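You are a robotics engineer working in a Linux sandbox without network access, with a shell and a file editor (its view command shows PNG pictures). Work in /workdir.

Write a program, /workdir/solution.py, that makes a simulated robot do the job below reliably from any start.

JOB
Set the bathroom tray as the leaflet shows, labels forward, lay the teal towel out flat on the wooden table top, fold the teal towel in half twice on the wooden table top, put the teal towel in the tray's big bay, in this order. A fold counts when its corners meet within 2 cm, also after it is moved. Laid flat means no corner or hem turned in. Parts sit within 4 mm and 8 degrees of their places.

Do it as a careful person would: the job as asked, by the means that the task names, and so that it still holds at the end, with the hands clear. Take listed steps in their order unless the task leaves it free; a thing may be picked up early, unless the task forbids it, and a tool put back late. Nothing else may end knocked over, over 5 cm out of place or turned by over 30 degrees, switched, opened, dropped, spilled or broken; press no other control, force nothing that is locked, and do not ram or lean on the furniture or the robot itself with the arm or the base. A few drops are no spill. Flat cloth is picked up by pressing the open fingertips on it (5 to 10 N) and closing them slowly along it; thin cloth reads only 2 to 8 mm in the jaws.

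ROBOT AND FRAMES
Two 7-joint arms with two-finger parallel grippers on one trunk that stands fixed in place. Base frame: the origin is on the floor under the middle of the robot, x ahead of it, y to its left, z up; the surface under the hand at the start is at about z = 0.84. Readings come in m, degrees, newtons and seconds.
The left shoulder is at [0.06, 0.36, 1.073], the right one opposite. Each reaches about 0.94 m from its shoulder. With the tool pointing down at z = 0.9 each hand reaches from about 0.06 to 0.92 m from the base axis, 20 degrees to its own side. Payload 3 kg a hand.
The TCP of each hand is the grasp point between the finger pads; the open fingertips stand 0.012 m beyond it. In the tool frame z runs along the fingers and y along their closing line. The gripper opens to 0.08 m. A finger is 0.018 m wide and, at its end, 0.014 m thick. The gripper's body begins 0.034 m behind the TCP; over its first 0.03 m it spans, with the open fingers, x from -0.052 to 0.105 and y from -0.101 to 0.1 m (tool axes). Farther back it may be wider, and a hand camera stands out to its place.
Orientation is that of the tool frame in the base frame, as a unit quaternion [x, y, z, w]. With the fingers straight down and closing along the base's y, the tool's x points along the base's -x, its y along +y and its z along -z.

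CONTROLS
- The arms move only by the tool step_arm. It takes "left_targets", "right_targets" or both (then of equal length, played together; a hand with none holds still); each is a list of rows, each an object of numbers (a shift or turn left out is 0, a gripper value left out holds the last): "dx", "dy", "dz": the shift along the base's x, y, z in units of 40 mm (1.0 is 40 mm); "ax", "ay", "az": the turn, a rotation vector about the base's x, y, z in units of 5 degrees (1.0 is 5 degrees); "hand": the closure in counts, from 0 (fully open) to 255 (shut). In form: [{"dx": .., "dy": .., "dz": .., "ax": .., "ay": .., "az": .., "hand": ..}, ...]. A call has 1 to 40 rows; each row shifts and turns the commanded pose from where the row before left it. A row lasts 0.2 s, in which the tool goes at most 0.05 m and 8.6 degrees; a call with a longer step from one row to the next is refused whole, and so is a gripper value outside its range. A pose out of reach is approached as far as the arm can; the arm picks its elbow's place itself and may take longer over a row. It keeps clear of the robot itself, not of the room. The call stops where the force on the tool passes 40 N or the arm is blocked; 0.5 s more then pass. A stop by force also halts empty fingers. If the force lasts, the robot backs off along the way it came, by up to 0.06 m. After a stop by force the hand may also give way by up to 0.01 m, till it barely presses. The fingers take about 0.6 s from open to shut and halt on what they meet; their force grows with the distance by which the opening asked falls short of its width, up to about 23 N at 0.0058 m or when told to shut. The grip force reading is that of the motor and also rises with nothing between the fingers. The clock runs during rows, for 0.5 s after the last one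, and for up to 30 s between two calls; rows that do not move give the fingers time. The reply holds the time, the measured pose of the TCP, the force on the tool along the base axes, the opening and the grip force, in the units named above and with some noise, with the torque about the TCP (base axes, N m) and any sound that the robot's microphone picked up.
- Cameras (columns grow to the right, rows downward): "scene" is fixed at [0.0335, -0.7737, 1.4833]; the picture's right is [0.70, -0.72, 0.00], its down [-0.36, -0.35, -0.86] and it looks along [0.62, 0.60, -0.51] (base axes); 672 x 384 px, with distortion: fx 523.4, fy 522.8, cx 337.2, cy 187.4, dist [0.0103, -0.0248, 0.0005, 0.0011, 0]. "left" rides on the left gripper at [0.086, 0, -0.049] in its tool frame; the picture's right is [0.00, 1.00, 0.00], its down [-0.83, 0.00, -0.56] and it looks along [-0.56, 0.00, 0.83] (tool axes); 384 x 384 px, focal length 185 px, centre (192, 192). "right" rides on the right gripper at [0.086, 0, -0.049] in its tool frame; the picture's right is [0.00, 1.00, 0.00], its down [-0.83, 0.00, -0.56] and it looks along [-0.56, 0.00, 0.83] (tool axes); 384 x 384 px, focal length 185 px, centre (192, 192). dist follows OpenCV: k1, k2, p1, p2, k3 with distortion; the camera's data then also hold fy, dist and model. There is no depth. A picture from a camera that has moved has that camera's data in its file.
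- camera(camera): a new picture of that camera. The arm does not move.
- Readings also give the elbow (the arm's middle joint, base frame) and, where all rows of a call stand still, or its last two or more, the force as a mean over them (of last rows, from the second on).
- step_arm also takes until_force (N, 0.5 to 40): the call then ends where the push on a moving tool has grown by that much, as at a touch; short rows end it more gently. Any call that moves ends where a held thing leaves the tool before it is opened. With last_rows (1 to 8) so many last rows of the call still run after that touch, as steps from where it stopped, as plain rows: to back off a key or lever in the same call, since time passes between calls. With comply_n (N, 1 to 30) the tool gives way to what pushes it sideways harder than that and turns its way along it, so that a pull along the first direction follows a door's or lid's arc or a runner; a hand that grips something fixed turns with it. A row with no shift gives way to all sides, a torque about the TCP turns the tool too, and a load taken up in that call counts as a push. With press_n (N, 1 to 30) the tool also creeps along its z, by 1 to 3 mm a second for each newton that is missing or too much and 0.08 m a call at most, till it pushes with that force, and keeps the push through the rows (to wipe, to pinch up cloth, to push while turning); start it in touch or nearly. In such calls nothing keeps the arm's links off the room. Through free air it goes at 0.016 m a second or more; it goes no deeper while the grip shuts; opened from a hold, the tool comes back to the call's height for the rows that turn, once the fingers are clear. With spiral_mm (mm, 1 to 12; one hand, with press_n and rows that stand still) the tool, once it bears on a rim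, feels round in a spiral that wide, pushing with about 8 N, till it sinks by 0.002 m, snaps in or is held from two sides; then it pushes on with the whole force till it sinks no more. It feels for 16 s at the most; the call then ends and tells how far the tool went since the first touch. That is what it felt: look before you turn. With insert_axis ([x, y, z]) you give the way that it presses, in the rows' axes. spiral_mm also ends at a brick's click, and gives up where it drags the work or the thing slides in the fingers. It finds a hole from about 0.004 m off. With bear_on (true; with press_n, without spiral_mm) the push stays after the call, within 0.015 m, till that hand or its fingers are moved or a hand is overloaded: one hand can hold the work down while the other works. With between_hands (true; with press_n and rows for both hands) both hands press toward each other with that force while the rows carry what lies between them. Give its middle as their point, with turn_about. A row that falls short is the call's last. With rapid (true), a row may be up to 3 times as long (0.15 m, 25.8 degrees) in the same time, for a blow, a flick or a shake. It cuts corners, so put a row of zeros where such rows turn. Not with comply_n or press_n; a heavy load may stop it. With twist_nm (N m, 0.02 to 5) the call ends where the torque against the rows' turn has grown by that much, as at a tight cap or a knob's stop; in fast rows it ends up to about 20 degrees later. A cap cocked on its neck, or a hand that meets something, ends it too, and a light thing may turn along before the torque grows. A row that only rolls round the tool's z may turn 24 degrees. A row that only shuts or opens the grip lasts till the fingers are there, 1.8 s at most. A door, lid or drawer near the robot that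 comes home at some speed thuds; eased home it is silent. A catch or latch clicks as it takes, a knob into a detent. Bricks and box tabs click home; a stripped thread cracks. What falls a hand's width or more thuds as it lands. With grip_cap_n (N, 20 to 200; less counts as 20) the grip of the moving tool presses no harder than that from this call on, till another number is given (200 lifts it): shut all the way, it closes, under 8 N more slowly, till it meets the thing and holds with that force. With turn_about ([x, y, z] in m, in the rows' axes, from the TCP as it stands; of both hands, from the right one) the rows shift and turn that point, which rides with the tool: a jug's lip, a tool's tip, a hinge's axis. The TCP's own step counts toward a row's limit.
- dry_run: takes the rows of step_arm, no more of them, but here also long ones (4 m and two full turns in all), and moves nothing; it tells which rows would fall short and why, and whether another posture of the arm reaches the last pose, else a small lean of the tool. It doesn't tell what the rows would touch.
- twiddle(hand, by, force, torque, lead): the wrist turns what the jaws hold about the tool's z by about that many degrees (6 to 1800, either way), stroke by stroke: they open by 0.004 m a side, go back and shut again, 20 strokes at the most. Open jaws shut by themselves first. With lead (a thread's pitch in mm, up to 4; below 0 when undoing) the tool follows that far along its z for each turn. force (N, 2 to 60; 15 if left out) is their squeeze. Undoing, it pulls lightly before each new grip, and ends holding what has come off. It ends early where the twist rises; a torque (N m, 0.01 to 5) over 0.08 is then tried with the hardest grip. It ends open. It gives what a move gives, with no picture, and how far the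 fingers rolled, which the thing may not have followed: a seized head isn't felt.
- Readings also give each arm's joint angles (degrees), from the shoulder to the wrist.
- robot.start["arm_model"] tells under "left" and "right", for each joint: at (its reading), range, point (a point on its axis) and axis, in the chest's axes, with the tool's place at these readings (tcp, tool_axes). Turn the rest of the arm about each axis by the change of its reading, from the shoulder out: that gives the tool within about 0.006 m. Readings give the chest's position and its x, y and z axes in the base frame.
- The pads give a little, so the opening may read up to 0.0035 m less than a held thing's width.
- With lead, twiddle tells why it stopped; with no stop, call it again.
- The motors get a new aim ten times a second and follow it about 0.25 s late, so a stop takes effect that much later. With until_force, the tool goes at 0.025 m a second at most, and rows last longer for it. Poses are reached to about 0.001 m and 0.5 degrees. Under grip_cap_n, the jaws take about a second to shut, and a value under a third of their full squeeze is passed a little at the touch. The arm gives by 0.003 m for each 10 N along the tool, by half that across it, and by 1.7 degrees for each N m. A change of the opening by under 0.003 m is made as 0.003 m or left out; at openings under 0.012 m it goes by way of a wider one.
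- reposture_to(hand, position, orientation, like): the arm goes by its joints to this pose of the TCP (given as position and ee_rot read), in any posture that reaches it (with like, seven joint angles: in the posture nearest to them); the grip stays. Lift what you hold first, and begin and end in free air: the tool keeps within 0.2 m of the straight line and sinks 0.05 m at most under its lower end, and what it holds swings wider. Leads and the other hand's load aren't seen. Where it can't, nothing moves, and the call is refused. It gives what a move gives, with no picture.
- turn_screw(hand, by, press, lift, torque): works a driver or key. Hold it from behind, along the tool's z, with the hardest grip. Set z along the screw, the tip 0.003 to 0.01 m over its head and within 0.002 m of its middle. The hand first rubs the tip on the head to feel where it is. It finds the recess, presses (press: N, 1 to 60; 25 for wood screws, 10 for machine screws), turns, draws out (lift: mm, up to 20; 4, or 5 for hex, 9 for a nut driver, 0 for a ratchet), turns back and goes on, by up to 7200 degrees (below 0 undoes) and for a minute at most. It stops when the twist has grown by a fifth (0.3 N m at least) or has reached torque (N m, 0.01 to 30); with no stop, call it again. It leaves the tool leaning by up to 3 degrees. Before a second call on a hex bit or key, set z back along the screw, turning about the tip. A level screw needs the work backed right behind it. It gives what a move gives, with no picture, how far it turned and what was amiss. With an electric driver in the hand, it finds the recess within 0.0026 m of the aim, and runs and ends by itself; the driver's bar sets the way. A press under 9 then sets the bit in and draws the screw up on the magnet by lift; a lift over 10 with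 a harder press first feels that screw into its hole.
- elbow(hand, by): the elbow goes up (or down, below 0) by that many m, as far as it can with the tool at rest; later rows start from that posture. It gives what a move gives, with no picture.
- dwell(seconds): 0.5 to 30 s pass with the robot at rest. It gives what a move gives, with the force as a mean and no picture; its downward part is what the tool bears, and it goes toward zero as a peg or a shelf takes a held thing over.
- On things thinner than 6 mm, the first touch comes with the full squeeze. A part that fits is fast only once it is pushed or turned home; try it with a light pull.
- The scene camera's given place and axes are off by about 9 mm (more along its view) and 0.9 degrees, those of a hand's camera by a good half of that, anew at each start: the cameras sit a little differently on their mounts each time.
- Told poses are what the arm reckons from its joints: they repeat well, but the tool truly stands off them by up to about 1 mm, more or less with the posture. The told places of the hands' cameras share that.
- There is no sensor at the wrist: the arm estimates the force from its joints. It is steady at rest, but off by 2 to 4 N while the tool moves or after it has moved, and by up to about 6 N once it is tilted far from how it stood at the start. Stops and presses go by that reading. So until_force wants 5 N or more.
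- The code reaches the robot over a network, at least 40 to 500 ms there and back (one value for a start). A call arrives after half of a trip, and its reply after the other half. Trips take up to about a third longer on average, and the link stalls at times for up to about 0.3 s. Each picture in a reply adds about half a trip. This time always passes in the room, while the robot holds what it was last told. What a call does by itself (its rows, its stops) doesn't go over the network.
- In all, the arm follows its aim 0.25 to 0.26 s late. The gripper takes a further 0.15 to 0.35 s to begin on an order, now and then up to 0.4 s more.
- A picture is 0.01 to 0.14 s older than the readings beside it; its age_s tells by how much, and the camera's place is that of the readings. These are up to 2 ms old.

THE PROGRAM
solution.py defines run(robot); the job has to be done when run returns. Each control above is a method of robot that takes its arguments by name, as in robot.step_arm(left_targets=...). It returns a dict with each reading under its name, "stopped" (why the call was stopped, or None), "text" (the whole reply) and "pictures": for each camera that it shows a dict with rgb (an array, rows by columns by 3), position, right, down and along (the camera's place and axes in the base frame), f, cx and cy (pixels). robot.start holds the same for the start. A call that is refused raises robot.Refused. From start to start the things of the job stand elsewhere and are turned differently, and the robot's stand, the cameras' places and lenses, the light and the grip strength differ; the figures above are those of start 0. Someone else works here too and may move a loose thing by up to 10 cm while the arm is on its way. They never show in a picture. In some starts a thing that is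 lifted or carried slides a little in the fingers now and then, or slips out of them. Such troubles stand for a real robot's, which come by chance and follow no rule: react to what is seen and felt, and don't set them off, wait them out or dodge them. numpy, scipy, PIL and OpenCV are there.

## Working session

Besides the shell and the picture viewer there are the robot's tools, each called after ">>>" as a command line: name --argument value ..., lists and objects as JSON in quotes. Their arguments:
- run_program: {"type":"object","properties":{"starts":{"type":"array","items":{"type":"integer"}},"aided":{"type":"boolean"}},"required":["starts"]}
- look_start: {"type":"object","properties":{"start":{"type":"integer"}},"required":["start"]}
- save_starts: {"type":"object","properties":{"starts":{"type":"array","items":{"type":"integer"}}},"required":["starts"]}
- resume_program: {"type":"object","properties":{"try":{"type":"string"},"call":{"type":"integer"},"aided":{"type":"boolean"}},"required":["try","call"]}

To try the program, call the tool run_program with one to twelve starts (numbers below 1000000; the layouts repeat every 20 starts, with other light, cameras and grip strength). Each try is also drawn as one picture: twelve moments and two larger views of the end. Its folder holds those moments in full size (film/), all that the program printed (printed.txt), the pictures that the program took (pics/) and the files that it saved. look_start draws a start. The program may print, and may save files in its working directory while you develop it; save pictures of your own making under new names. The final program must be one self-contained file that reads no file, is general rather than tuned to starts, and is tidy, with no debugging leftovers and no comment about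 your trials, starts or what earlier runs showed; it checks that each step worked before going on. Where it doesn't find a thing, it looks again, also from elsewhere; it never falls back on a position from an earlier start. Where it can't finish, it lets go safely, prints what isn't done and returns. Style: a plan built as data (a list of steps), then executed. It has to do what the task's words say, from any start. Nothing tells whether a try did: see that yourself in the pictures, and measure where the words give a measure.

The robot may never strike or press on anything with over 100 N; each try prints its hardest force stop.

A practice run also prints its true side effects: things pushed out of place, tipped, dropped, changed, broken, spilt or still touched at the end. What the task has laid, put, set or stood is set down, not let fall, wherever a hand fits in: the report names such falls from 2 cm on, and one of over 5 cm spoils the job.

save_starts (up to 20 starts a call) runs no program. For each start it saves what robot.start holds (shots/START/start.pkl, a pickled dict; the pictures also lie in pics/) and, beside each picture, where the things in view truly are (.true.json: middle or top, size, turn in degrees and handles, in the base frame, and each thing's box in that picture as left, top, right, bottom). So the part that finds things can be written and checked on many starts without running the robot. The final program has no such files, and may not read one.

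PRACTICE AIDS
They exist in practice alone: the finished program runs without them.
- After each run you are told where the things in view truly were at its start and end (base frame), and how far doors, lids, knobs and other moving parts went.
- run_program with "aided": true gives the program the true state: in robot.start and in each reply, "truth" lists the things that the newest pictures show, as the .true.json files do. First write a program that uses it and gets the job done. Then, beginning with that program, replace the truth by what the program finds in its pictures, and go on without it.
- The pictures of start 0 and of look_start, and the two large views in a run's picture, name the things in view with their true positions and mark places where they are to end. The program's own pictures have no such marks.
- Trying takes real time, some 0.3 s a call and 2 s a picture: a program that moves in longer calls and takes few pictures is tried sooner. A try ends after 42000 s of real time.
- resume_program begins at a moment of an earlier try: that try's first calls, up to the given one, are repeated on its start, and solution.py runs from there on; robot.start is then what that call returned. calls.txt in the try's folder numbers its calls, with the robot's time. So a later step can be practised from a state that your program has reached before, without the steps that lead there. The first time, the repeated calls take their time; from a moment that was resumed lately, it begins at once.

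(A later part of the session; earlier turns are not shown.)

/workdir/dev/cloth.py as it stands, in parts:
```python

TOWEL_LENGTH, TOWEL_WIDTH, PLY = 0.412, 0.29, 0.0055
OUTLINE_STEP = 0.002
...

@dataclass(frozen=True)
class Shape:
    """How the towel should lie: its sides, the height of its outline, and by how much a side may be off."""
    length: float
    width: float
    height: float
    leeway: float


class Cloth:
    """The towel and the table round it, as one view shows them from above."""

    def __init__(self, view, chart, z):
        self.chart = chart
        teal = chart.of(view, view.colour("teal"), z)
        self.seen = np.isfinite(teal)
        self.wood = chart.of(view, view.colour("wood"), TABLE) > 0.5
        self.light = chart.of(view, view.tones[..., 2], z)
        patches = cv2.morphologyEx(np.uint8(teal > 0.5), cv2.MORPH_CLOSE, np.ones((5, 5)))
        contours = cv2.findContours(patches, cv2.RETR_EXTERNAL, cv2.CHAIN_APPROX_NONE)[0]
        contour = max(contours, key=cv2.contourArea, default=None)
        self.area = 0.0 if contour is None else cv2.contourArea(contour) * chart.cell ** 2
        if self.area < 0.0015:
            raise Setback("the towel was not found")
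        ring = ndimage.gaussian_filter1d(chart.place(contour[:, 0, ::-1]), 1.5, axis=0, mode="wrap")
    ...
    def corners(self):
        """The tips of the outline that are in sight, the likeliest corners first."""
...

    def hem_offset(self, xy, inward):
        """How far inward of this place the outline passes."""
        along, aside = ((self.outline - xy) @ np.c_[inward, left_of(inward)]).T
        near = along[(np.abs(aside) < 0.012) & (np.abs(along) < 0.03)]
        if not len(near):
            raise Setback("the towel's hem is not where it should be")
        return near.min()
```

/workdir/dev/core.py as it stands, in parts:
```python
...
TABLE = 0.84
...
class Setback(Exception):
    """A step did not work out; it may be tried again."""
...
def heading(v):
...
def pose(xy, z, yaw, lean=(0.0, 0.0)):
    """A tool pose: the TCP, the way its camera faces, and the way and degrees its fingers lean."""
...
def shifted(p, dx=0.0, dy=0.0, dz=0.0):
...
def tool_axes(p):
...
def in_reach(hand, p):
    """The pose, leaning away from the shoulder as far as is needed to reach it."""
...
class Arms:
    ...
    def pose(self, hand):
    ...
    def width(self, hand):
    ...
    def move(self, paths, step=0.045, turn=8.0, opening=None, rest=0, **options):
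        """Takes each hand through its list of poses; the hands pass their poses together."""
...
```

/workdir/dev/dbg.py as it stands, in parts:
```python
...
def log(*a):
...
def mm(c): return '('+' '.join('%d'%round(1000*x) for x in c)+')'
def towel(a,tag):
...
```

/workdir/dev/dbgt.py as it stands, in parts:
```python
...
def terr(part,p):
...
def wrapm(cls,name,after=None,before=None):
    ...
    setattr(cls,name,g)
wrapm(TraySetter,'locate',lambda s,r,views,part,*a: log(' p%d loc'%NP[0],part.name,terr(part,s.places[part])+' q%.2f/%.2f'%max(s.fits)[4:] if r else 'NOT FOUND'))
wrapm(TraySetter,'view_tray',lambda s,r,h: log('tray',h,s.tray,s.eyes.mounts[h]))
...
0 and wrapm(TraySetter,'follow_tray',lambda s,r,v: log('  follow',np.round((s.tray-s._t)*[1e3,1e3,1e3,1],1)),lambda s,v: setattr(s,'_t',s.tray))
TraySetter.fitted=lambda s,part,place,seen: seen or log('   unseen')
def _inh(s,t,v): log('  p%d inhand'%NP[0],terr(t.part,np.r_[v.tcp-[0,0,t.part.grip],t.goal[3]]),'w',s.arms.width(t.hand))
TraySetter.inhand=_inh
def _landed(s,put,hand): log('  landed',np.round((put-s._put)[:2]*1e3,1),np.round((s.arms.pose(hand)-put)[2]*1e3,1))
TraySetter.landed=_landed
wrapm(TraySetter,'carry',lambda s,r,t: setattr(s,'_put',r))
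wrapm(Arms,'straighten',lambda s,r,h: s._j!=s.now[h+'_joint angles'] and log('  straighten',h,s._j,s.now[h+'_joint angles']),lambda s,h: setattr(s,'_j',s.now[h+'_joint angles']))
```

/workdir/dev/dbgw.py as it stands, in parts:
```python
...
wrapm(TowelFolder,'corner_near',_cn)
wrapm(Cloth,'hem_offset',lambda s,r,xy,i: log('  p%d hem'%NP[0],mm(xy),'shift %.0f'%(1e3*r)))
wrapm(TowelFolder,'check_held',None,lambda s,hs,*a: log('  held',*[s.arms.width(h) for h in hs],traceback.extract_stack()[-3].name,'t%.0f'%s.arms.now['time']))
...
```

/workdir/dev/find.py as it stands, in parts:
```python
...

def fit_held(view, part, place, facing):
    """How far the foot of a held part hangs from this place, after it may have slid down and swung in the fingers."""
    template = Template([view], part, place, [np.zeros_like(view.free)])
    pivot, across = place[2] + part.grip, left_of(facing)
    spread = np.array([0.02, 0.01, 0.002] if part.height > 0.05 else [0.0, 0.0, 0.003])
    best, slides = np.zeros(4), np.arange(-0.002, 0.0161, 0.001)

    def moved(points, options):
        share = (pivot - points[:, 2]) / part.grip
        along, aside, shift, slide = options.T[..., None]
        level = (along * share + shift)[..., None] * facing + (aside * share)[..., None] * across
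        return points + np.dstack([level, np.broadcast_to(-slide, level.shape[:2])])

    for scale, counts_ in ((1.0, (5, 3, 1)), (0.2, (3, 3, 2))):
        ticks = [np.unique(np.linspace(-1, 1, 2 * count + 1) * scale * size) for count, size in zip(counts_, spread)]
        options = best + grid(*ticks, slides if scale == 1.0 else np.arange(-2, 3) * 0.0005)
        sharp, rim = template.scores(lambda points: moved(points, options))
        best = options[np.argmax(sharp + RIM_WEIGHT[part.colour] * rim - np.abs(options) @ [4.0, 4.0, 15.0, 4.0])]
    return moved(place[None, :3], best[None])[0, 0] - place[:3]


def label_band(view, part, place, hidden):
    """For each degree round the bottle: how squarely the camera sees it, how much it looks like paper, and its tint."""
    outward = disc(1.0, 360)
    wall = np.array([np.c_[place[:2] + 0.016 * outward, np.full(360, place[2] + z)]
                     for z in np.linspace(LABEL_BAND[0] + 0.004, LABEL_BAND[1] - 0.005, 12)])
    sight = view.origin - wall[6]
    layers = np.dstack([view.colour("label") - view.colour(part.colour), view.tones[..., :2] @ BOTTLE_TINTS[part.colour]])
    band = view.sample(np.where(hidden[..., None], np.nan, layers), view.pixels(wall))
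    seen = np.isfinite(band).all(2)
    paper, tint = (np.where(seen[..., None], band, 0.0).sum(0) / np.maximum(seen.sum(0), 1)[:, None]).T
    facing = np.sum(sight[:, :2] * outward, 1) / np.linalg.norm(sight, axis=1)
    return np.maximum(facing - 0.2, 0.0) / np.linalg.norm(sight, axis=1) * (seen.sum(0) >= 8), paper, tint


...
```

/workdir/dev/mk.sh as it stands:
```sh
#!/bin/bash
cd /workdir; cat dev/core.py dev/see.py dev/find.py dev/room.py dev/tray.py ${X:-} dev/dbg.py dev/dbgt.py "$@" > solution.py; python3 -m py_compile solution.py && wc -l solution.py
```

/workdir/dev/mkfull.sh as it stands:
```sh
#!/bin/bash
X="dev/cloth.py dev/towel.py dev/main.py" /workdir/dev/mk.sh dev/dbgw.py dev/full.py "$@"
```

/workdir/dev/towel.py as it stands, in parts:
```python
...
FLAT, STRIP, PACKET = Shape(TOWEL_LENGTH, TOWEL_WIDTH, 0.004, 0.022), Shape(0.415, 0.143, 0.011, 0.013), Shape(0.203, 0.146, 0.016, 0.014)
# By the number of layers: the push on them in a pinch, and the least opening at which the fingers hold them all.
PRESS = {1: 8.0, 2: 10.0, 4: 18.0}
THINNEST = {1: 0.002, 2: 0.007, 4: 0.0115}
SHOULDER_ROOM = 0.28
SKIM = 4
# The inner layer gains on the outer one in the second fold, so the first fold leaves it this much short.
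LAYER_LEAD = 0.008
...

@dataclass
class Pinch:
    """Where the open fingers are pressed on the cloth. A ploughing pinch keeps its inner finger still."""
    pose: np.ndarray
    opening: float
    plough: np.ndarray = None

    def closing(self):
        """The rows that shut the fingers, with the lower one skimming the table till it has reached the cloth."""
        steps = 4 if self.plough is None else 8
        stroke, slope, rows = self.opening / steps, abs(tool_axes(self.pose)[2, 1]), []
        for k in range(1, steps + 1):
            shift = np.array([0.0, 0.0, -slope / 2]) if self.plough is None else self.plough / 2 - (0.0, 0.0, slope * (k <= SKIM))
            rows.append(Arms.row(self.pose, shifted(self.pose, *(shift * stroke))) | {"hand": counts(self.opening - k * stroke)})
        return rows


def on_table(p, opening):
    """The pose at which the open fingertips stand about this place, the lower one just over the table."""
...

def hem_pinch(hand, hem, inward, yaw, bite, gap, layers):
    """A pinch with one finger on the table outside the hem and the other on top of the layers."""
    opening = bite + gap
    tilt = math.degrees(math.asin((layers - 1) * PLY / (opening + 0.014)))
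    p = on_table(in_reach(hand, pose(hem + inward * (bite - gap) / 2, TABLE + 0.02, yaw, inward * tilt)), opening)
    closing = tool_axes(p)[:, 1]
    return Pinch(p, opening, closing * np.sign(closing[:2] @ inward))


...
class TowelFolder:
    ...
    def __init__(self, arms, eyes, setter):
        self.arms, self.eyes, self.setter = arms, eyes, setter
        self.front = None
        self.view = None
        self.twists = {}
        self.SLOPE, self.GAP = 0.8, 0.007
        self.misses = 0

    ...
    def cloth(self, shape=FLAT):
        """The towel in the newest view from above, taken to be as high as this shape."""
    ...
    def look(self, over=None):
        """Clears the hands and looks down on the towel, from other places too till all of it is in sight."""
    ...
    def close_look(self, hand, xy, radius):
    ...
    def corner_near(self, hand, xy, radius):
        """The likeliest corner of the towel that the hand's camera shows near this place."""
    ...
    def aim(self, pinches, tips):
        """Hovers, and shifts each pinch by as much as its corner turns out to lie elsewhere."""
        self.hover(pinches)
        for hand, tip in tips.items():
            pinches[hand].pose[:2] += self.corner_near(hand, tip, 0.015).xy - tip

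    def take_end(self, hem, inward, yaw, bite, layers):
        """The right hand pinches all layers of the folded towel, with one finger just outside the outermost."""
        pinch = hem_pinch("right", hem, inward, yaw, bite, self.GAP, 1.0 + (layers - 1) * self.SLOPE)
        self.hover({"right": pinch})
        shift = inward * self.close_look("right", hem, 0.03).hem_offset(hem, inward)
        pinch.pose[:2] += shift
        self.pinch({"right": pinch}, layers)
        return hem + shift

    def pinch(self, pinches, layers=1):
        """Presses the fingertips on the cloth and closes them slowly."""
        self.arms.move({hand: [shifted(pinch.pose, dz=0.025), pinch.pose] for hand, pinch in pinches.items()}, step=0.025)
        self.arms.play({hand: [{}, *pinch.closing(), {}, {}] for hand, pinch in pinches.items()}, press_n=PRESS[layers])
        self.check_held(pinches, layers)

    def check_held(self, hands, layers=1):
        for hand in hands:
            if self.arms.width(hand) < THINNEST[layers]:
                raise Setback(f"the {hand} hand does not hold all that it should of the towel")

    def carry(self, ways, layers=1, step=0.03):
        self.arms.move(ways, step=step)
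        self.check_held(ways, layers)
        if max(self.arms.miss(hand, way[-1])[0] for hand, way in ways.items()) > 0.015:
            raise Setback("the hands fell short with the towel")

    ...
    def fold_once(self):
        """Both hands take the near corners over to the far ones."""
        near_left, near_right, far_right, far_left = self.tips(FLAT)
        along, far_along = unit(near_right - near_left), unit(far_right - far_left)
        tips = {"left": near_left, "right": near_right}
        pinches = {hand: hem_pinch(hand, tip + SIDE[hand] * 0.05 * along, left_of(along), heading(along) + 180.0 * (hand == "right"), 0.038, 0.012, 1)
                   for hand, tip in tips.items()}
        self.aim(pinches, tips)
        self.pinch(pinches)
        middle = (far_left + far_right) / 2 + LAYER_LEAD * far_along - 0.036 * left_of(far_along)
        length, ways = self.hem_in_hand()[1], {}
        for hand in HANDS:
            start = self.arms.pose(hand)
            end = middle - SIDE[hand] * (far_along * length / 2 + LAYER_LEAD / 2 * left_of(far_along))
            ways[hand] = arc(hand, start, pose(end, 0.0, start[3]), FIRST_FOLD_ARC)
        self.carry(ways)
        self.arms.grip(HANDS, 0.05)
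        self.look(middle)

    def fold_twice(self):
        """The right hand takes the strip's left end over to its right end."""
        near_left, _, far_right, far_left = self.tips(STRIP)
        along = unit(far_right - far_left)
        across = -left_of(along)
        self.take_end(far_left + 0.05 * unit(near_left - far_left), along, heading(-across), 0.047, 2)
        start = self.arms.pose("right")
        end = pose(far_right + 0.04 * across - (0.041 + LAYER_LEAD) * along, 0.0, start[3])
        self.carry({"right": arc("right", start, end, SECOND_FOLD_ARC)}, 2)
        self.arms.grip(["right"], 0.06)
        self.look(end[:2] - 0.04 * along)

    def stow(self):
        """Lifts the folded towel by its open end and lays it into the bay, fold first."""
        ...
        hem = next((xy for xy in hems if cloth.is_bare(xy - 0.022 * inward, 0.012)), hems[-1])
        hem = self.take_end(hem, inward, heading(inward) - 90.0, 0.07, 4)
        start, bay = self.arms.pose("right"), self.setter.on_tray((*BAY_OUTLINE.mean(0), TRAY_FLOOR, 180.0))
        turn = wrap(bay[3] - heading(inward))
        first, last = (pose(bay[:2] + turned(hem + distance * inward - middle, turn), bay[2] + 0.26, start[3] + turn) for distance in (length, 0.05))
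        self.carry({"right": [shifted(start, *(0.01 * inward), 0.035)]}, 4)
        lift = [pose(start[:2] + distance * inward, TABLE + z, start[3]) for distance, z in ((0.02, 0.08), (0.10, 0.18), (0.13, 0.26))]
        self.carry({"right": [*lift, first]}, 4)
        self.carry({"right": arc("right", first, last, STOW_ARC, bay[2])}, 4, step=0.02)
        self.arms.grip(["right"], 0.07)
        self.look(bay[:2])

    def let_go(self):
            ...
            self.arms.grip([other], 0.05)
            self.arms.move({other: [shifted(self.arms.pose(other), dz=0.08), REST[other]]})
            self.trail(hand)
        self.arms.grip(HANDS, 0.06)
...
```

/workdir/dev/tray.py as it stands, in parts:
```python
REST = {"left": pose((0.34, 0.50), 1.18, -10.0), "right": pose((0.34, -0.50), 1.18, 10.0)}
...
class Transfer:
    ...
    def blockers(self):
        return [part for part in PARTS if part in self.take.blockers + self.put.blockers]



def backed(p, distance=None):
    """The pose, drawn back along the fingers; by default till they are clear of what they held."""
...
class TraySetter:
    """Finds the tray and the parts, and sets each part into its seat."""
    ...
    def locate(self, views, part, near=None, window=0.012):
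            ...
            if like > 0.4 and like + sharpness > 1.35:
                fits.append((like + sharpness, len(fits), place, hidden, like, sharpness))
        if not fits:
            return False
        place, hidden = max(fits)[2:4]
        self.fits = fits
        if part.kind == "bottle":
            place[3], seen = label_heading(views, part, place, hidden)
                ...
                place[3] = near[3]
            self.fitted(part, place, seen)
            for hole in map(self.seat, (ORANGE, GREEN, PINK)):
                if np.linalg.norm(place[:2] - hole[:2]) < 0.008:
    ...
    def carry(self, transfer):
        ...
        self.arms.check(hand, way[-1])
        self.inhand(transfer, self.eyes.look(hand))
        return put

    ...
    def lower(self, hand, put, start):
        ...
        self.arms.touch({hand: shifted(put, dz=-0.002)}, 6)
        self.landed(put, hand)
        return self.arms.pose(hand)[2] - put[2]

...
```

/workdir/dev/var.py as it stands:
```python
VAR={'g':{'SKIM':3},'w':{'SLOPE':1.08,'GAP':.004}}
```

```bash
cd /workdir; cp -r dev /tmp/dev_bak_2231 2>/dev/null; python3 - <<'E'
import re
def sub(f,a,b,n=1):
    s=open(f).read(); assert s.count(a)>=1,(f,a); assert n==0 or s.count(a)==n,(f,a,s.count(a)); open(f,'w').write(s.replace(a,b))
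T='dev/tray.py'
sub(T,"""                fits.append((like + sharpness, len(fits), place, hidden, like, sharpness))""","""                fits.append((like + sharpness, len(fits), place, hidden))""")
sub(T,"""        place, hidden = max(fits)[2:4]
        self.fits = fits
""","""        place, hidden = max(fits)[2:]
""")
sub(T,"            self.fitted(part, place, seen)\n","")
sub(T,"        self.inhand(transfer, self.eyes.look(hand))\n","")
sub(T,"        self.landed(put, hand)\n","")
sub(T,"self.put.blockers]\n\n\n\n","self.put.blockers]\n\n\n")
s=open('dev/find.py').read(); i=s.index('def fit_held'); j=s.index('def label_band'); open('dev/fit_held.py','w').write(s[i:j]); open('dev/find.py','w').write(s[:i]+s[j:])
D='dev/dbgt.py'
sub(D,"+' q%.2f/%.2f'%max(s.fits)[4:] if r"," if r")
sub(D,"TraySetter.fitted=lambda s,part,place,seen: seen or log('   unseen')\n","")
sub(D,"""def _inh(s,t,v): log('  p%d inhand'%NP[0],terr(t.part,np.r_[v.tcp-[0,0,t.part.grip],t.goal[3]]),'w',s.arms.width(t.hand))
TraySetter.inhand=_inh
def _landed(s,put,hand): log('  landed',np.round((put-s._put)[:2]*1e3,1),np.round((s.arms.pose(hand)-put)[2]*1e3,1))
TraySetter.landed=_landed
""","""wrapm(TraySetter,'lower',lambda s,r,hand,put,st: log('  landed',np.round((put-s._put)[:2]*1e3,1),np.round(r*1e3,1)))
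""")
W='dev/towel.py'
sub(W,"""# By the number of layers: the push on them in a pinch, and the least opening at which the fingers hold them all.
PRESS = {1: 8.0, 2: 10.0, 4: 18.0}
THINNEST = {1: 0.002, 2: 0.007, 4: 0.0115}
SHOULDER_ROOM = 0.28
SKIM = 4
""","""SHOULDER_ROOM = 0.28
""")
sub(W,'''@dataclass
class Pinch:
    """Where the open fingers are pressed on the cloth. A ploughing pinch keeps its inner finger still."""
    pose: np.ndarray
    opening: float
    plough: np.ndarray = None
''','''@dataclass(frozen=True)
class Bite:
    """How the fingers take so many layers of the towel at a hem."""
    depth: float  # of the inner finger from the hem
    gap: float  # of the outer finger from the hem
    step: float  # how much higher the inner finger stands
    skim: int  # for how many eighths of its stroke the outer finger stays down on the table
    press: float
    thinnest: float  # the least opening at which they hold all the layers


ONE_LAYER = Bite(0.038, 0.012, 0.0, 0, 8.0, 0.0022)
TWO_LAYERS = Bite(0.047, 0.007, 0.0044, 4, 10.0, 0.007)
FOUR_LAYERS = Bite(0.07, 0.004, 0.0178, 3, 18.0, 0.0128)


@dataclass
class Pinch:
    """Where the open fingers are pressed on the cloth. A ploughing pinch keeps its inner finger still."""
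    pose: np.ndarray
    opening: float
    plough: np.ndarray = None
    bite: Bite = ONE_LAYER
''')
sub(W,"slope * (k <= SKIM))","slope * (k <= self.bite.skim))")
sub(W,'''def hem_pinch(hand, hem, inward, yaw, bite, gap, layers):
    """A pinch with one finger on the table outside the hem and the other on top of the layers."""
    opening = bite + gap
    tilt = math.degrees(math.asin((layers - 1) * PLY / (opening + 0.014)))
    p = on_table(in_reach(hand, pose(hem + inward * (bite - gap) / 2, TABLE + 0.02, yaw, inward * tilt)), opening)
    closing = tool_axes(p)[:, 1]
    return Pinch(p, opening, closing * np.sign(closing[:2] @ inward))''','''def hem_pinch(hand, hem, inward, yaw, bite):
    """A pinch with one finger on the table outside the hem and the other on top of the layers."""
    opening = bite.depth + bite.gap
    tilt = math.degrees(math.asin(bite.step / (opening + 0.014)))
    p = on_table(in_reach(hand, pose(hem + inward * (bite.depth - bite.gap) / 2, TABLE + 0.02, yaw, inward * tilt)), opening)
    closing = tool_axes(p)[:, 1]
    return Pinch(p, opening, closing * np.sign(closing[:2] @ inward), bite)''')
sub(W,"        self.SLOPE, self.GAP = 0.8, 0.007\n","")
sub(W,'''            pinches[hand].pose[:2] += self.corner_near(hand, tip, 0.015).xy - tip

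    def take_end(self, hem, inward, yaw, bite, layers):''','''            pinches[hand].pose[:2] += self.close_look(hand, tip, 0.015).tip_offset(tip)

    def take_end(self, hem, inward, yaw, bite):''')
sub(W,'hem_pinch("right", hem, inward, yaw, bite, self.GAP, 1.0 + (layers - 1) * self.SLOPE)','hem_pinch("right", hem, inward, yaw, bite)')
sub(W,'''        self.pinch({"right": pinch}, layers)''','''        self.pinch({"right": pinch})''')
sub(W,'''    def pinch(self, pinches, layers=1):
        """Presses the fingertips on the cloth and closes them slowly."""
''','''    def pinch(self, pinches):
        """Presses the fingertips on the cloth and closes them slowly."""
        bite = next(iter(pinches.values())).bite
''')
sub(W,'''press_n=PRESS[layers])
        self.check_held(pinches, layers)

    def check_held(self, hands, layers=1):
        for hand in hands:
            if self.arms.width(hand) < THINNEST[layers]:''','''press_n=bite.press)
        self.check_held(pinches, bite.thinnest)

    def check_held(self, hands, thinnest):
        for hand in hands:
            if self.arms.width(hand) < thinnest:''')
sub(W,'''    def carry(self, ways, layers=1, step=0.03):
        self.arms.move(ways, step=step)
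        self.check_held(ways, layers)''','''    def carry(self, ways, bite=ONE_LAYER, step=0.03):
        """Moves the hands with the towel, which thins a little in the fingers as it hangs."""
        self.arms.move(ways, step=step)
        self.check_held(ways, 0.84 * bite.thinnest)''')
sub(W,'(hand == "right"), 0.038, 0.012, 1)','(hand == "right"), ONE_LAYER)')
sub(W,'heading(-across), 0.047, 2)','heading(-across), TWO_LAYERS)')
sub(W,'SECOND_FOLD_ARC)}, 2)','SECOND_FOLD_ARC)}, TWO_LAYERS)')
sub(W,'- 90.0, 0.07, 4)','- 90.0, FOUR_LAYERS)')
sub(W,'0.035)]}, 4)','0.035)]}, FOUR_LAYERS)')
sub(W,'first]}, 4)','first]}, FOUR_LAYERS)')
sub(W,'bay[2])}, 4, step','bay[2])}, FOUR_LAYERS, step')
sub(W,"""            self.arms.move({other: [shifted(self.arms.pose(other), dz=0.08), REST[other]]})
""","""            here = self.arms.pose(other)
            self.arms.move({other: [shifted(here, max(0.3 - here[0], 0.0), 0.0, 0.08), REST[other]]})
""")
C='dev/cloth.py'
sub(C,"TOWEL_LENGTH, TOWEL_WIDTH, PLY = 0.412, 0.29, 0.0055","TOWEL_LENGTH, TOWEL_WIDTH = 0.412, 0.29")
sub(C,'''    def hem_offset(self, xy, inward):''','''    def tip_offset(self, xy):
        """How far from this place the tip lies that was seen there; none for a tip too blunt to be told again."""
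        if np.linalg.norm(self.outline - xy, axis=1).min() > 0.02:
            raise Setback("the towel's corner is not where it should be")
        offsets = (corner.xy - xy for corner in self.corners())
        return next((offset for offset in offsets if np.linalg.norm(offset) < 0.015), np.zeros(2))

    def hem_offset(self, xy, inward):''')
sub('dev/dbgw.py',"wrapm(Cloth,'hem_offset'","""wrapm(Cloth,'tip_offset',lambda s,r,xy: log('  p%d tip'%NP[0],mm(r),'true'+mm(min(xy+r-np.array(TR['teal towel']['own_corners'])[:,:2],key=np.linalg.norm)) if 'teal towel' in TR else ''))
wrapm(Cloth,'hem_offset'""")
E
grep -n "PLY\|layers" dev/towel.py dev/cloth.py | head -20; echo > dev/var.py; dev/mkfull.sh dev/mocktray.py; for n in 0 7 16; do python3 dev/mock.py $n >/dev/null 2>&1; tail -n 4 /tmp/m_start$n/log.txt | cut -c1-200; done
```

```text
dev/towel.py:19:    """How the fingers take so many layers of the towel at a hem."""
dev/towel.py:25:    thinnest: float  # the least opening at which they hold all the layers
dev/towel.py:71:    """A pinch with one finger on the table outside the hem and the other on top of the layers."""
dev/towel.py:175:        """The right hand pinches all layers of the folded towel, with one finger just outside the outermost."""
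1936 solution.py
    quad (453 133) (455 -5) (656 -6) (656 135) sides (138 201 141 203) bow 4 area 278 True front 0.368 side -0.040
>> done: put the towel in the bay
>> the job is done
END real 3
 p36 look t234 (641 -348 843) (567 -422 843) (389 -402 843) (569 -599 843) 0.35
    quad (397 -408) (570 -595) (667 -504) (494 -320) sides (255 133 253 131) bow 58 area 408 True front 0.369 side -0.190
>> not done: lay the towel flat, fold the towel once, fold the towel again, put the towel in the bay
END real 7
    quad (355 -17) (355 -155) (555 -155) (555 -17) sides (138 201 138 201) bow 1 area 277 True front 0.269 side -0.190
>> done: put the towel in the bay
>> the job is done
END real 3
```

```bash
cd /workdir; sed -n '/^CHECK/,$p' /tmp/m_start7/log.txt | grep -v RAISE | head -24 | cut -c1-200; grep RAISE /tmp/m_start7/log.txt | head -3
```

```text
CHECK t3/0 (36 193 0) -30 (-22 110 0) -156 (65 266 6) 64 (-23 99 0) (-16 114 27) 12 (-104 191 16) -80 (62 199 70)
>> done: check the tray
 p1 look t5 (641 -348 843) (567 -422 843) (389 -402 843) (569 -599 843) 0.35
    quad (397 -408) (570 -595) (667 -504) (494 -320) sides (255 133 253 131) bow 58 area 408 True front 0.369 side -0.190
  p2 tip (0 1) true(1 -4)
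  p3 tip (1 -1) true(1 -1)
  pinch [415, -412, 858, -46, 14, -16] [565, -575, 857, 131, -12, 14]
  held 0.0045 0.0045 pinch t12
DRAG_OPEN
  held 0.0045 0.0045 carry t15
  held 0.0045 0.0045 carry t17
  held 0.0045 0.0045 carry t21
>> setback: lay the towel flat: the towel's corner is not where it should be
   at [275, -240, 865, -88, 0, -15] [595, -320, 1050, 45, 0, 0] 0.0045 0.08
LET_GO
TRAIL
 p6 look t42 (641 -348 843) (567 -422 843) (389 -402 843) (569 -599 843) 0.35
    quad (302 -238) (300 -526) (699 -527) (699 -237) sides (288 399 289 397) bow 2 area 1149 True front 0.369 side -0.190
>> setback: lay the towel flat: the towel was not found
   at [683, -257, 926, -90, 14, -32] [686, -503, 917, 90, 0, 18] 0.047 0.047
LET_GO
 p9 look t50 (641 -348 843) (567 -422 843) (389 -402 843) (569 -599 843) 0.35
    quad (397 -408) (570 -595) (667 -504) (494 -320) sides (255 133 253 131) bow 58 area 408 True front 0.369 side -0.190
TOW
   RAISE ['drag_open:1635', 'corner_near:1504']
   RAISE ['lay_flat:1687', 'take_hem:1601', 'aim:1547', 'close_look:1498', '__init__:1281']
   RAISE ['drag_open:1635', 'corner_near:1504']
```

```bash
cd /workdir; dev/mkfull.sh
```

```text
1932 solution.py
```

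>>> run_program --starts '[607,616,608,603]' --aided true

```text
start 607: the program ran to its end; ended at 127 s after 85 calls; force stops 0; side effects: none; picture: runs/035_start607/film.png
truly, at the start (base frame, m): shampoo refill middle [0.629, -0.134, 0.894], turned -60.0 degrees; shower gel refill middle [0.645, -0.051, 0.894], turned 66.0 degrees; body lotion refill middle [0.516, -0.208, 0.888], turned -154.0 degrees; tooth mug middle [0.55, -0.04, 0.887], turned -90.0 degrees; china soap dish middle [0.555, -0.132, 0.856], turned -10.0 degrees; lemon soap middle [0.467, -0.055, 0.856], turned -102.0 degrees; mug cover middle [0.465, -0.14, 0.854], turned -90.0 degrees; teal towel middle [0.561, -0.437, 0.86], its own corners [[0.641, -0.348, 0.843], [0.567, -0.422, 0.843], [0.389, -0.402, 0.843], [0.569, -0.599, 0.843]], 35% lying open; wooden table top top [0.795, -0.45, 0.84], turned -90.0 degrees; tray's big bay top [0.555, -0.086, 0.846], turned -90.0 degrees; small cream tub middle [0.522, 0.451, 0.902], turned -90.0 degrees; yellow t-shirt middle [0.518, 0.257, 0.89], its own corners (two of the hem, then the upper outer ends) [[0.51, 0.337, 0.858], [0.521, 0.266, 0.857], [0.42, 0.208, 0.857], [0.594, 0.312, 0.857]], the middle of its top edge [0.494, 0.17, 0.864], 20% lying open; small blue tub middle [0.509, 0.261, 0.894], turned -90.0 degrees
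truly, at the end (base frame, m): shampoo refill middle [0.582, 0.059, 0.894], turned -81.0 degrees; shower gel refill middle [0.616, -0.142, 0.894], turned -88.0 degrees; body lotion refill middle [0.516, -0.208, 0.888], turned -154.0 degrees; tooth mug middle [0.467, -0.231, 0.881], turned -105.0 degrees; china soap dish middle [0.555, -0.132, 0.856], turned -10.0 degrees; lemon soap middle [0.467, -0.055, 0.856], turned -102.0 degrees; mug cover middle [0.465, -0.14, 0.854], turned -90.0 degrees; teal towel middle [0.561, -0.437, 0.86], its own corners [[0.641, -0.348, 0.843], [0.567, -0.422, 0.843], [0.389, -0.402, 0.843], [0.569, -0.599, 0.843]], 35% lying open; wooden table top top [0.795, -0.45, 0.84], turned -90.0 degrees; tray's big bay top [0.555, -0.086, 0.846], turned -90.0 degrees; small cream tub middle [0.522, 0.451, 0.902], turned -90.0 degrees; yellow t-shirt middle [0.518, 0.257, 0.89], its own corners (two of the hem, then the upper outer ends) [[0.51, 0.337, 0.858], [0.521, 0.266, 0.857], [0.42, 0.208, 0.857], [0.594, 0.312, 0.857]], the middle of its top edge [0.494, 0.17, 0.864], 20% lying open; small blue tub middle [0.509, 0.261, 0.894], turned -90.0 degrees
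truly, parts that move: laundry scale pan slides from 0 (shut) to 30 (open) mm: 0.3 at the start, 0.3 to 0.3 on the way, 0.3 at the end; stud press lever turns from 0 (shut) to 38 (open) degrees: -0 at the start, -0 to -0 on the way, -0 at the end; stud press ram slides from 0 (shut) to 46 (open) mm: -0 at the start, -0 to -0 on the way, -0 at the end

start 616: the program ran to its end; ended at 417 s after 266 calls; force stops 0; side effects: none; picture: runs/035_start616/film.png
truly, at the start (base frame, m): shampoo refill middle [0.54, -0.145, 0.894], turned -60.0 degrees; shower gel refill middle [0.521, -0.028, 0.894], turned 88.0 degrees; body lotion refill middle [0.54, -0.088, 0.894], turned -70.0 degrees; tooth mug middle [0.45, -0.04, 0.887], turned -90.0 degrees; china soap dish middle [0.455, -0.132, 0.856], turned -10.0 degrees; lemon soap middle [0.367, -0.055, 0.856], turned -102.0 degrees; mug cover middle [0.365, -0.14, 0.854], turned -90.0 degrees; teal towel middle [0.461, -0.437, 0.86], its own corners [[0.541, -0.348, 0.843], [0.467, -0.422, 0.843], [0.289, -0.402, 0.843], [0.469, -0.599, 0.843]], 35% lying open; wooden table top top [0.695, -0.45, 0.84], turned -90.0 degrees; tray's big bay top [0.455, -0.086, 0.846], turned -90.0 degrees; wooden bathroom tray middle [0.455, -0.04, 0.855], turned -90.0 degrees; stud press lever middle [0.806, -0.09, 1.162], turned to -0.0 degrees (shut 0.0, open 38.0); face towel middle [0.72, 0.23, 1.039], its own corners [[0.852, 0.163, 1.037], [0.851, 0.168, 1.042], [0.59, 0.17, 1.043], [0.591, 0.166, 1.037]], 52% lying open; laundry scale pan middle [0.72, 0.23, 1.035], slid to 0.0003 (shut 0.0, open 0.03); press stud middle [0.73, -0.11, 0.842], turned 90.0 degrees; yellow t-shirt middle [0.418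, 0.257, 0.89], its own corners (two of the hem, then the upper outer ends) [[0.41, 0.337, 0.858], [0.421, 0.265, 0.857], [0.32, 0.208, 0.857], [0.494, 0.312, 0.857]], the middle of its top edge [0.394, 0.169, 0.864], 20% lying open
truly, at the end (base frame, m): shampoo refill middle [0.565, 0.058, 0.894], turned -90.0 degrees; shower gel refill middle [0.522, 0.059, 0.894], turned -93.0 degrees; body lotion refill middle [0.481, 0.058, 0.894], turned -89.0 degrees; tooth mug middle [0.476, -0.031, 0.873], turned 54.0 degrees; china soap dish middle [0.351, 0.057, 0.872], turned -90.0 degrees; lemon soap middle [0.375, -0.027, 0.856], turned -113.0 degrees; mug cover middle [0.351, -0.077, 0.854], turned -96.0 degrees; teal towel middle [0.461, -0.437, 0.86], its own corners [[0.541, -0.348, 0.843], [0.467, -0.422, 0.843], [0.289, -0.402, 0.843], [0.469, -0.599, 0.843]], 35% lying open; wooden table top top [0.695, -0.45, 0.84], turned -90.0 degrees; tray's big bay top [0.455, -0.086, 0.846], turned -90.0 degrees; small cream tub middle [0.422, 0.451, 0.902], turned -90.0 degrees; yellow t-shirt middle [0.418, 0.257, 0.89], its own corners (two of the hem, then the upper outer ends) [[0.41, 0.337, 0.858], [0.421, 0.265, 0.857], [0.32, 0.208, 0.857], [0.494, 0.312, 0.857]], the middle of its top edge [0.394, 0.169, 0.864], 20% lying open; small blue tub middle [0.409, 0.261, 0.894], turned -90.0 degrees
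truly, parts that move: stud press lever turns from 0 (shut) to 38 (open) degrees: -0 at the start, -0 to -0 on the way, -0 at the end; laundry scale pan slides from 0 (shut) to 30 (open) mm: 0.3 at the start, 0.3 to 0.3 on the way, 0.3 at the end; stud press ram slides from 0 (shut) to 46 (open) mm: -0 at the start, -0 to -0 on the way, -0 at the end

start 608: the program ran to its end; ended at 662 s after 360 calls; force stops 0; side effects: none; picture: runs/035_start608/film.png
truly, at the start (base frame, m): shampoo refill middle [0.54, -0.045, 0.894], turned -60.0 degrees; shower gel refill middle [0.514, 0.067, 0.894], turned 22.0 degrees; body lotion refill middle [0.54, 0.012, 0.894], turned -70.0 degrees; tooth mug middle [0.45, 0.06, 0.887], turned -90.0 degrees; china soap dish middle [0.455, -0.032, 0.856], turned -10.0 degrees; lemon soap middle [0.367, 0.045, 0.856], turned -102.0 degrees; mug cover middle [0.365, -0.04, 0.854], turned -90.0 degrees; teal towel middle [0.461, -0.337, 0.86], its own corners [[0.541, -0.248, 0.843], [0.467, -0.322, 0.843], [0.289, -0.302, 0.843], [0.469, -0.499, 0.843]], 35% lying open; wooden table top top [0.695, -0.35, 0.84], turned -90.0 degrees; tray's big bay top [0.455, 0.014, 0.846], turned -90.0 degrees; small cream tub middle [0.422, 0.551, 0.902], turned -90.0 degrees; yellow t-shirt middle [0.418, 0.357, 0.89], its own corners (two of the hem, then the upper outer ends) [[0.41, 0.437, 0.858], [0.421, 0.365, 0.857], [0.32, 0.308, 0.857], [0.494, 0.412, 0.857]], the middle of its top edge [0.394, 0.27, 0.864], 20% lying open; small blue tub middle [0.409, 0.361, 0.894], turned -90.0 degrees; face towel middle [0.72, 0.33, 1.039], its own corners [[0.852, 0.264, 1.037], [0.851, 0.269, 1.042], [0.59, 0.27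, 1.043], [0.591, 0.266, 1.037]], 52% lying open; laundry scale pan middle [0.72, 0.33, 1.035], slid to 0.0003 (shut 0.0, open 0.03); laundry scale middle [0.716, 0.33, 0.915], turned -90.0 degrees
truly, at the end (base frame, m): tooth mug middle [0.428, 0.159, 0.887], turned -45.0 degrees; china soap dish middle [0.35, 0.159, 0.872], turned 90.0 degrees; lemon soap middle [0.351, 0.158, 0.883], turned -90.0 degrees; mug cover middle [0.427, 0.158, 0.923], turned -93.0 degrees; teal towel middle [0.522, -0.345, 0.847], its own corners [[0.529, -0.1, 0.862], [0.496, -0.233, 0.843], [0.56, -0.592, 0.843], [0.321, -0.423, 0.843]], 73% lying open; wooden table top top [0.695, -0.35, 0.84], turned -90.0 degrees; tray's big bay top [0.455, 0.014, 0.846], turned -90.0 degrees; small cream tub middle [0.422, 0.551, 0.902], turned -90.0 degrees; yellow t-shirt middle [0.418, 0.357, 0.89], its own corners (two of the hem, then the upper outer ends) [[0.41, 0.437, 0.858], [0.421, 0.365, 0.857], [0.32, 0.308, 0.857], [0.494, 0.412, 0.857]], the middle of its top edge [0.394, 0.27, 0.864], 20% lying open; small blue tub middle [0.409, 0.361, 0.894], turned -90.0 degrees; face towel middle [0.72, 0.33, 1.039], its own corners [[0.852, 0.264, 1.037], [0.851, 0.269, 1.042], [0.59, 0.27, 1.043], [0.591, 0.266, 1.037]], 52% lying open; laundry scale pan middle [0.72, 0.33, 1.035], slid to 0.0003 (shut 0.0, open 0.03)
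truly, parts that move: laundry scale pan slides from 0 (shut) to 30 (open) mm: 0.3 at the start, 0.3 to 0.3 on the way, 0.3 at the end; stud press lever turns from 0 (shut) to 38 (open) degrees: -0 at the start, -0 to -0 on the way, -0 at the end; stud press ram slides from 0 (shut) to 46 (open) mm: -0 at the start, -0 to -0 on the way, -0 at the end; spray bottle trigger turns from 0 (shut) to 20 (open) degrees: -0 at the start, -0 to -0 on the way, -0 at the end; bag sealer arm turns from 0 (shut) to 24 (open) degrees: -0 at the start, -0 to -0 on the way, -0 at the end

start 603: the program ran to its end; ended at 137 s after 85 calls; force stops 0; side effects: none; picture: runs/035_start603/film.png
truly, at the start (base frame, m): shampoo refill middle [0.532, -0.163, 0.888], turned 2.0 degrees; shower gel refill middle [0.561, 0.02, 0.894], turned 81.0 degrees; body lotion refill middle [0.59, -0.038, 0.894], turned -70.0 degrees; tooth mug middle [0.5, 0.01, 0.887], turned -90.0 degrees; china soap dish middle [0.505, -0.082, 0.856], turned -10.0 degrees; lemon soap middle [0.417, -0.005, 0.856], turned -102.0 degrees; mug cover middle [0.401, -0.095, 0.854], turned 74.0 degrees; teal towel middle [0.511, -0.387, 0.86], its own corners [[0.591, -0.298, 0.843], [0.517, -0.372, 0.843], [0.339, -0.352, 0.843], [0.519, -0.549, 0.843]], 35% lying open; wooden table top top [0.745, -0.4, 0.84], turned -90.0 degrees; tray's big bay top [0.505, -0.036, 0.846], turned -90.0 degrees; wooden bathroom tray middle [0.505, 0.01, 0.855], turned -90.0 degrees; bathroom tray leaflet middle [0.845, -0.525, 0.973], turned -90.0 degrees; film sleeve middle [0.65, -0.7, 0.84], its own corners [[0.71, -0.78, 0.84], [0.71, -0.62, 0.84], [0.59, -0.62, 0.84], [0.59, -0.78, 0.84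]], 100% lying open; yellow t-shirt middle [0.468, 0.307, 0.89], its own corners (two of the hem, then the upper outer ends) [[0.46, 0.387, 0.858], [0.471, 0.315, 0.857], [0.37, 0.258, 0.857], [0.544, 0.362, 0.857]], the middle of its top edge [0.444, 0.219, 0.864], 20% lying open; small blue tub middle [0.459, 0.311, 0.894], turned -90.0 degrees
truly, at the end (base frame, m): shampoo refill middle [0.532, 0.108, 0.894], turned -90.0 degrees; shower gel refill middle [0.597, -0.092, 0.894], turned -91.0 degrees; body lotion refill middle [0.595, -0.18, 0.888], turned -91.0 degrees; tooth mug middle [0.5, 0.01, 0.887], turned -90.0 degrees; china soap dish middle [0.505, -0.082, 0.856], turned -10.0 degrees; lemon soap middle [0.417, -0.005, 0.856], turned -102.0 degrees; mug cover middle [0.401, -0.095, 0.854], turned 74.0 degrees; teal towel middle [0.511, -0.387, 0.86], its own corners [[0.591, -0.298, 0.843], [0.517, -0.372, 0.843], [0.339, -0.352, 0.843], [0.519, -0.549, 0.843]], 35% lying open; wooden table top top [0.745, -0.4, 0.84], turned -90.0 degrees; tray's big bay top [0.505, -0.036, 0.846], turned -90.0 degrees; wooden bathroom tray middle [0.505, 0.01, 0.855], turned -90.0 degrees; small cream tub middle [0.472, 0.501, 0.902], turned -90.0 degrees; press stud middle [0.78, -0.095, 0.842], turned 90.0 degrees; press stud middle [0.78, -0.13, 0.842], turned 90.0 degrees; press stud middle [0.78, -0.06, 0.842], turned 90.0 degrees; press stud middle [0.78, -0.025, 0.842], turned 90.0 degrees
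truly, parts that move: laundry scale pan slides from 0 (shut) to 30 (open) mm: 0.3 at the start, 0.3 to 0.3 on the way, 0.3 at the end; stud press ram slides from 0 (shut) to 46 (open) mm: -0 at the start, -0 to -0 on the way, -0 at the end
```

```bash
cd /workdir; for s in 607 603; do echo == $s; grep -vE "JOINTS|^tray |straighten| loc .*\)( -?[0-9]+)?$|took" runs/035_start$s/log.txt | cut -c1-170 | head -40; done
```

```text
== 607
>> done: find the tray and its parts
t19 TRANSFER left orange bottle cost 0.7 yaw 5->-15 lean 0 to (26 99 6)
  landed [0.0, 0.0] 0
t42 TRANSFER left green bottle cost 1.4 yaw 49->-105 lean 0 to (60 -100 6)
  landed [0.0, 0.0] 0.1
t63 TRANSFER left mug cost 0.2 yaw -105->-120 lean 0 to (-90 -190 0)
  landed [0.0, 0.0] 0.1
 p15 loc orange bottle NOT FOUND
t104 TRANSFER right orange bottle cost 3.9 yaw 104->90 lean 50 to (110 98 6)
   NOTE ['right hand out of reach, approached as far as the arm can: row 15 (row 15: the arm would meet the other arm; short by 0.026 m and 4.0 degrees)'] w 0.0799 0.08
   NOTE ['right hand out of reach, approached as far as the arm can: row 1 (row 1: the arm would meet the other arm; short by 0.004 m and 1.0 degrees)'] w 0.0799 0.08
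   NOTE ['right hand out of reach, approached as far as the arm can: row 1 (row 1: the arm would meet the other arm; short by 0.004 m and 1.0 degrees)'] w 0.0799 0.08
   RAISE ['run:1814', 'execute:1796', 'set:1228', 'take:1139']
>> setback: set the orange bottle: the orange bottle is not in the fingers
   at [590, -99, 1099, -184, 0, 0] [509, -150, 1035, 73, -7, 34] 0.0799 0
   NOTE ['left hand out of reach, approached as far as the arm can: row 8 (row 8: the arm would meet the other arm; short by 0.008 m and 19.0 degrees)'] w 0.0799 0
   RAISE ['survey:980', 'view_tray:951', 'go:943', 'check:210']
>> setback: set the orange bottle: the left hand fell short of its goal
   at [563, -98, 1149, -58, -18, -6] [509, -148, 1035, 74, -8, 32] 0.0799 0
   NOTE ['left hand out of reach, approached as far as the arm can: row 1 (row 1: the arm would meet the other arm; short by 0.008 m and 20.0 degrees)'] w 0.0799 0
   RAISE ['survey:980', 'view_tray:951', 'go:943', 'check:210']
>> setback: set the orange bottle: the left hand fell short of its goal
   at [563, -98, 1149, -58, -18, -6] [509, -148, 1035, 74, -8, 32] 0.0799 0
   NOTE ['left hand out of reach, approached as far as the arm can: row 1 (row 1: the arm would meet the other arm; short by 0.008 m and 20.0 degrees)'] w 0.0799 0
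   RAISE ['survey:980', 'view_tray:951', 'go:943', 'check:210']
>> setback: set the orange bottle: the left hand fell short of its goal
   at [563, -98, 1149, -58, -18, -6] [509, -148, 1035, 74, -8, 32] 0.0799 0
   NOTE ['left hand out of reach, approached as far as the arm can: row 1 (row 1: the arm would meet the other arm; short by 0.008 m and 20.0 degrees)'] w 0.0799 0
   RAISE ['survey:980', 'view_tray:951', 'go:943', 'check:210']
>> setback: set the orange bottle: the left hand fell short of its goal
   at [563, -98, 1149, -58, -18, -6] [509, -148, 1035, 74, -8, 32] 0.0799 0
   NOTE ['left hand out of reach, approached as far as the arm can: row 1 (row 1: the arm would meet the other arm; short by 0.008 m and 20.0 degrees)'] w 0.0799 0
   RAISE ['survey:980', 'view_tray:951', 'go:943', 'check:210']
>> setback while clearing the hands: the left hand fell short of its goal
>> not done: set the orange bottle, set the green bottle, set the pink bottle, set the soap dish, set the soap, set the mug, set the mug cover, check the tray, lay the to
END real 588
== 603
>> done: find the tray and its parts
t17 TRANSFER left orange bottle cost 1.5 yaw -223->45 lean 0 to (26 98 6)
  landed [0.0, 0.0] -0.1
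t47 TRANSFER left green bottle cost 1.6 yaw -142->45 lean 0 to (90 -100 6)
  landed [0.0, 0.0] 0.2
t70 TRANSFER left pink bottle cost 0.4 yaw -39->-60 lean 0 to (90 -190 0)
  landed [0.0, 0.0] 0
 p15 loc orange bottle NOT FOUND
t116 TRANSFER right orange bottle cost 5.4 yaw 111->105 lean 50 to (110 98 6)
   NOTE ['right hand out of reach, approached as far as the arm can: row 16 (row 16: the arm would meet the other arm; short by 0.027 m and 5.0 degrees)'] w 0.0795 0.08
   NOTE ['right hand out of reach, approached as far as the arm can: row 1 (row 1: the arm would meet the other arm; short by 0.003 m and 0.0 degrees)'] w 0.0795 0.08
   NOTE ['right hand out of reach, approached as far as the arm can: row 1 (row 1: the arm would meet the other arm; short by 0.004 m and 1.0 degrees)'] w 0.0795 0.08
   RAISE ['run:1814', 'execute:1796', 'set:1228', 'take:1139']
>> setback: set the orange bottle: the orange bottle is not in the fingers
   at [543, -42, 1095, -184, 0, 0] [482, -110, 1036, 78, -10, 35] 0.0795 0
   NOTE ['left hand out of reach, approached as far as the arm can: row 1 (row 1: the arm would meet the other arm; short by 0.008 m and 19.0 degrees)'] w 0.0795 0
   RAISE ['survey:980', 'view_tray:951', 'go:943', 'check:210']
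>> setback: set the orange bottle: the left hand fell short of its goal
   at [543, -42, 1095, -184, 0, 0] [482, -110, 1036, 78, -10, 35] 0.0795 0
   NOTE ['left hand out of reach, approached as far as the arm can: row 1 (row 1: the arm would meet the other arm; short by 0.008 m and 19.0 degrees)'] w 0.0795 0
   RAISE ['survey:980', 'view_tray:951', 'go:943', 'check:210']
>> setback: set the orange bottle: the left hand fell short of its goal
   at [543, -42, 1095, -184, 0, 0] [482, -110, 1036, 78, -10, 35] 0.0795 0
   NOTE ['left hand out of reach, approached as far as the arm can: row 1 (row 1: the arm would meet the other arm; short by 0.008 m and 19.0 degrees)'] w 0.0795 0
   RAISE ['survey:980', 'view_tray:951', 'go:943', 'check:210']
>> setback: set the orange bottle: the left hand fell short of its goal
   at [543, -42, 1095, -184, 0, 0] [482, -110, 1036, 78, -10, 35] 0.0795 0
   NOTE ['left hand out of reach, approached as far as the arm can: row 1 (row 1: the arm would meet the other arm; short by 0.008 m and 19.0 degrees)'] w 0.0795 0
   RAISE ['survey:980', 'view_tray:951', 'go:943', 'check:210']
>> setback: set the orange bottle: the left hand fell short of its goal
   at [543, -42, 1095, -184, 0, 0] [482, -110, 1036, 78, -10, 35] 0.0795 0
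   NOTE ['left hand out of reach, approached as far as the arm can: row 1 (row 1: the arm would meet the other arm; short by 0.008 m and 19.0 degrees)'] w 0.0795 0
   RAISE ['survey:980', 'view_tray:951', 'go:943', 'check:210']
>> setback while clearing the hands: the left hand fell short of its goal
   RAISE ['run:1817', 'park:936', 'rest:931', 'go:943', 'check:210']
>> setback while clearing the hands: the left hand fell short of its goal
>> not done: set the orange bottle, set the green bottle, set the pink bottle, set the soap dish, set the soap, set the mug, set the mug cover, check the tray, lay the to
END real 668
```

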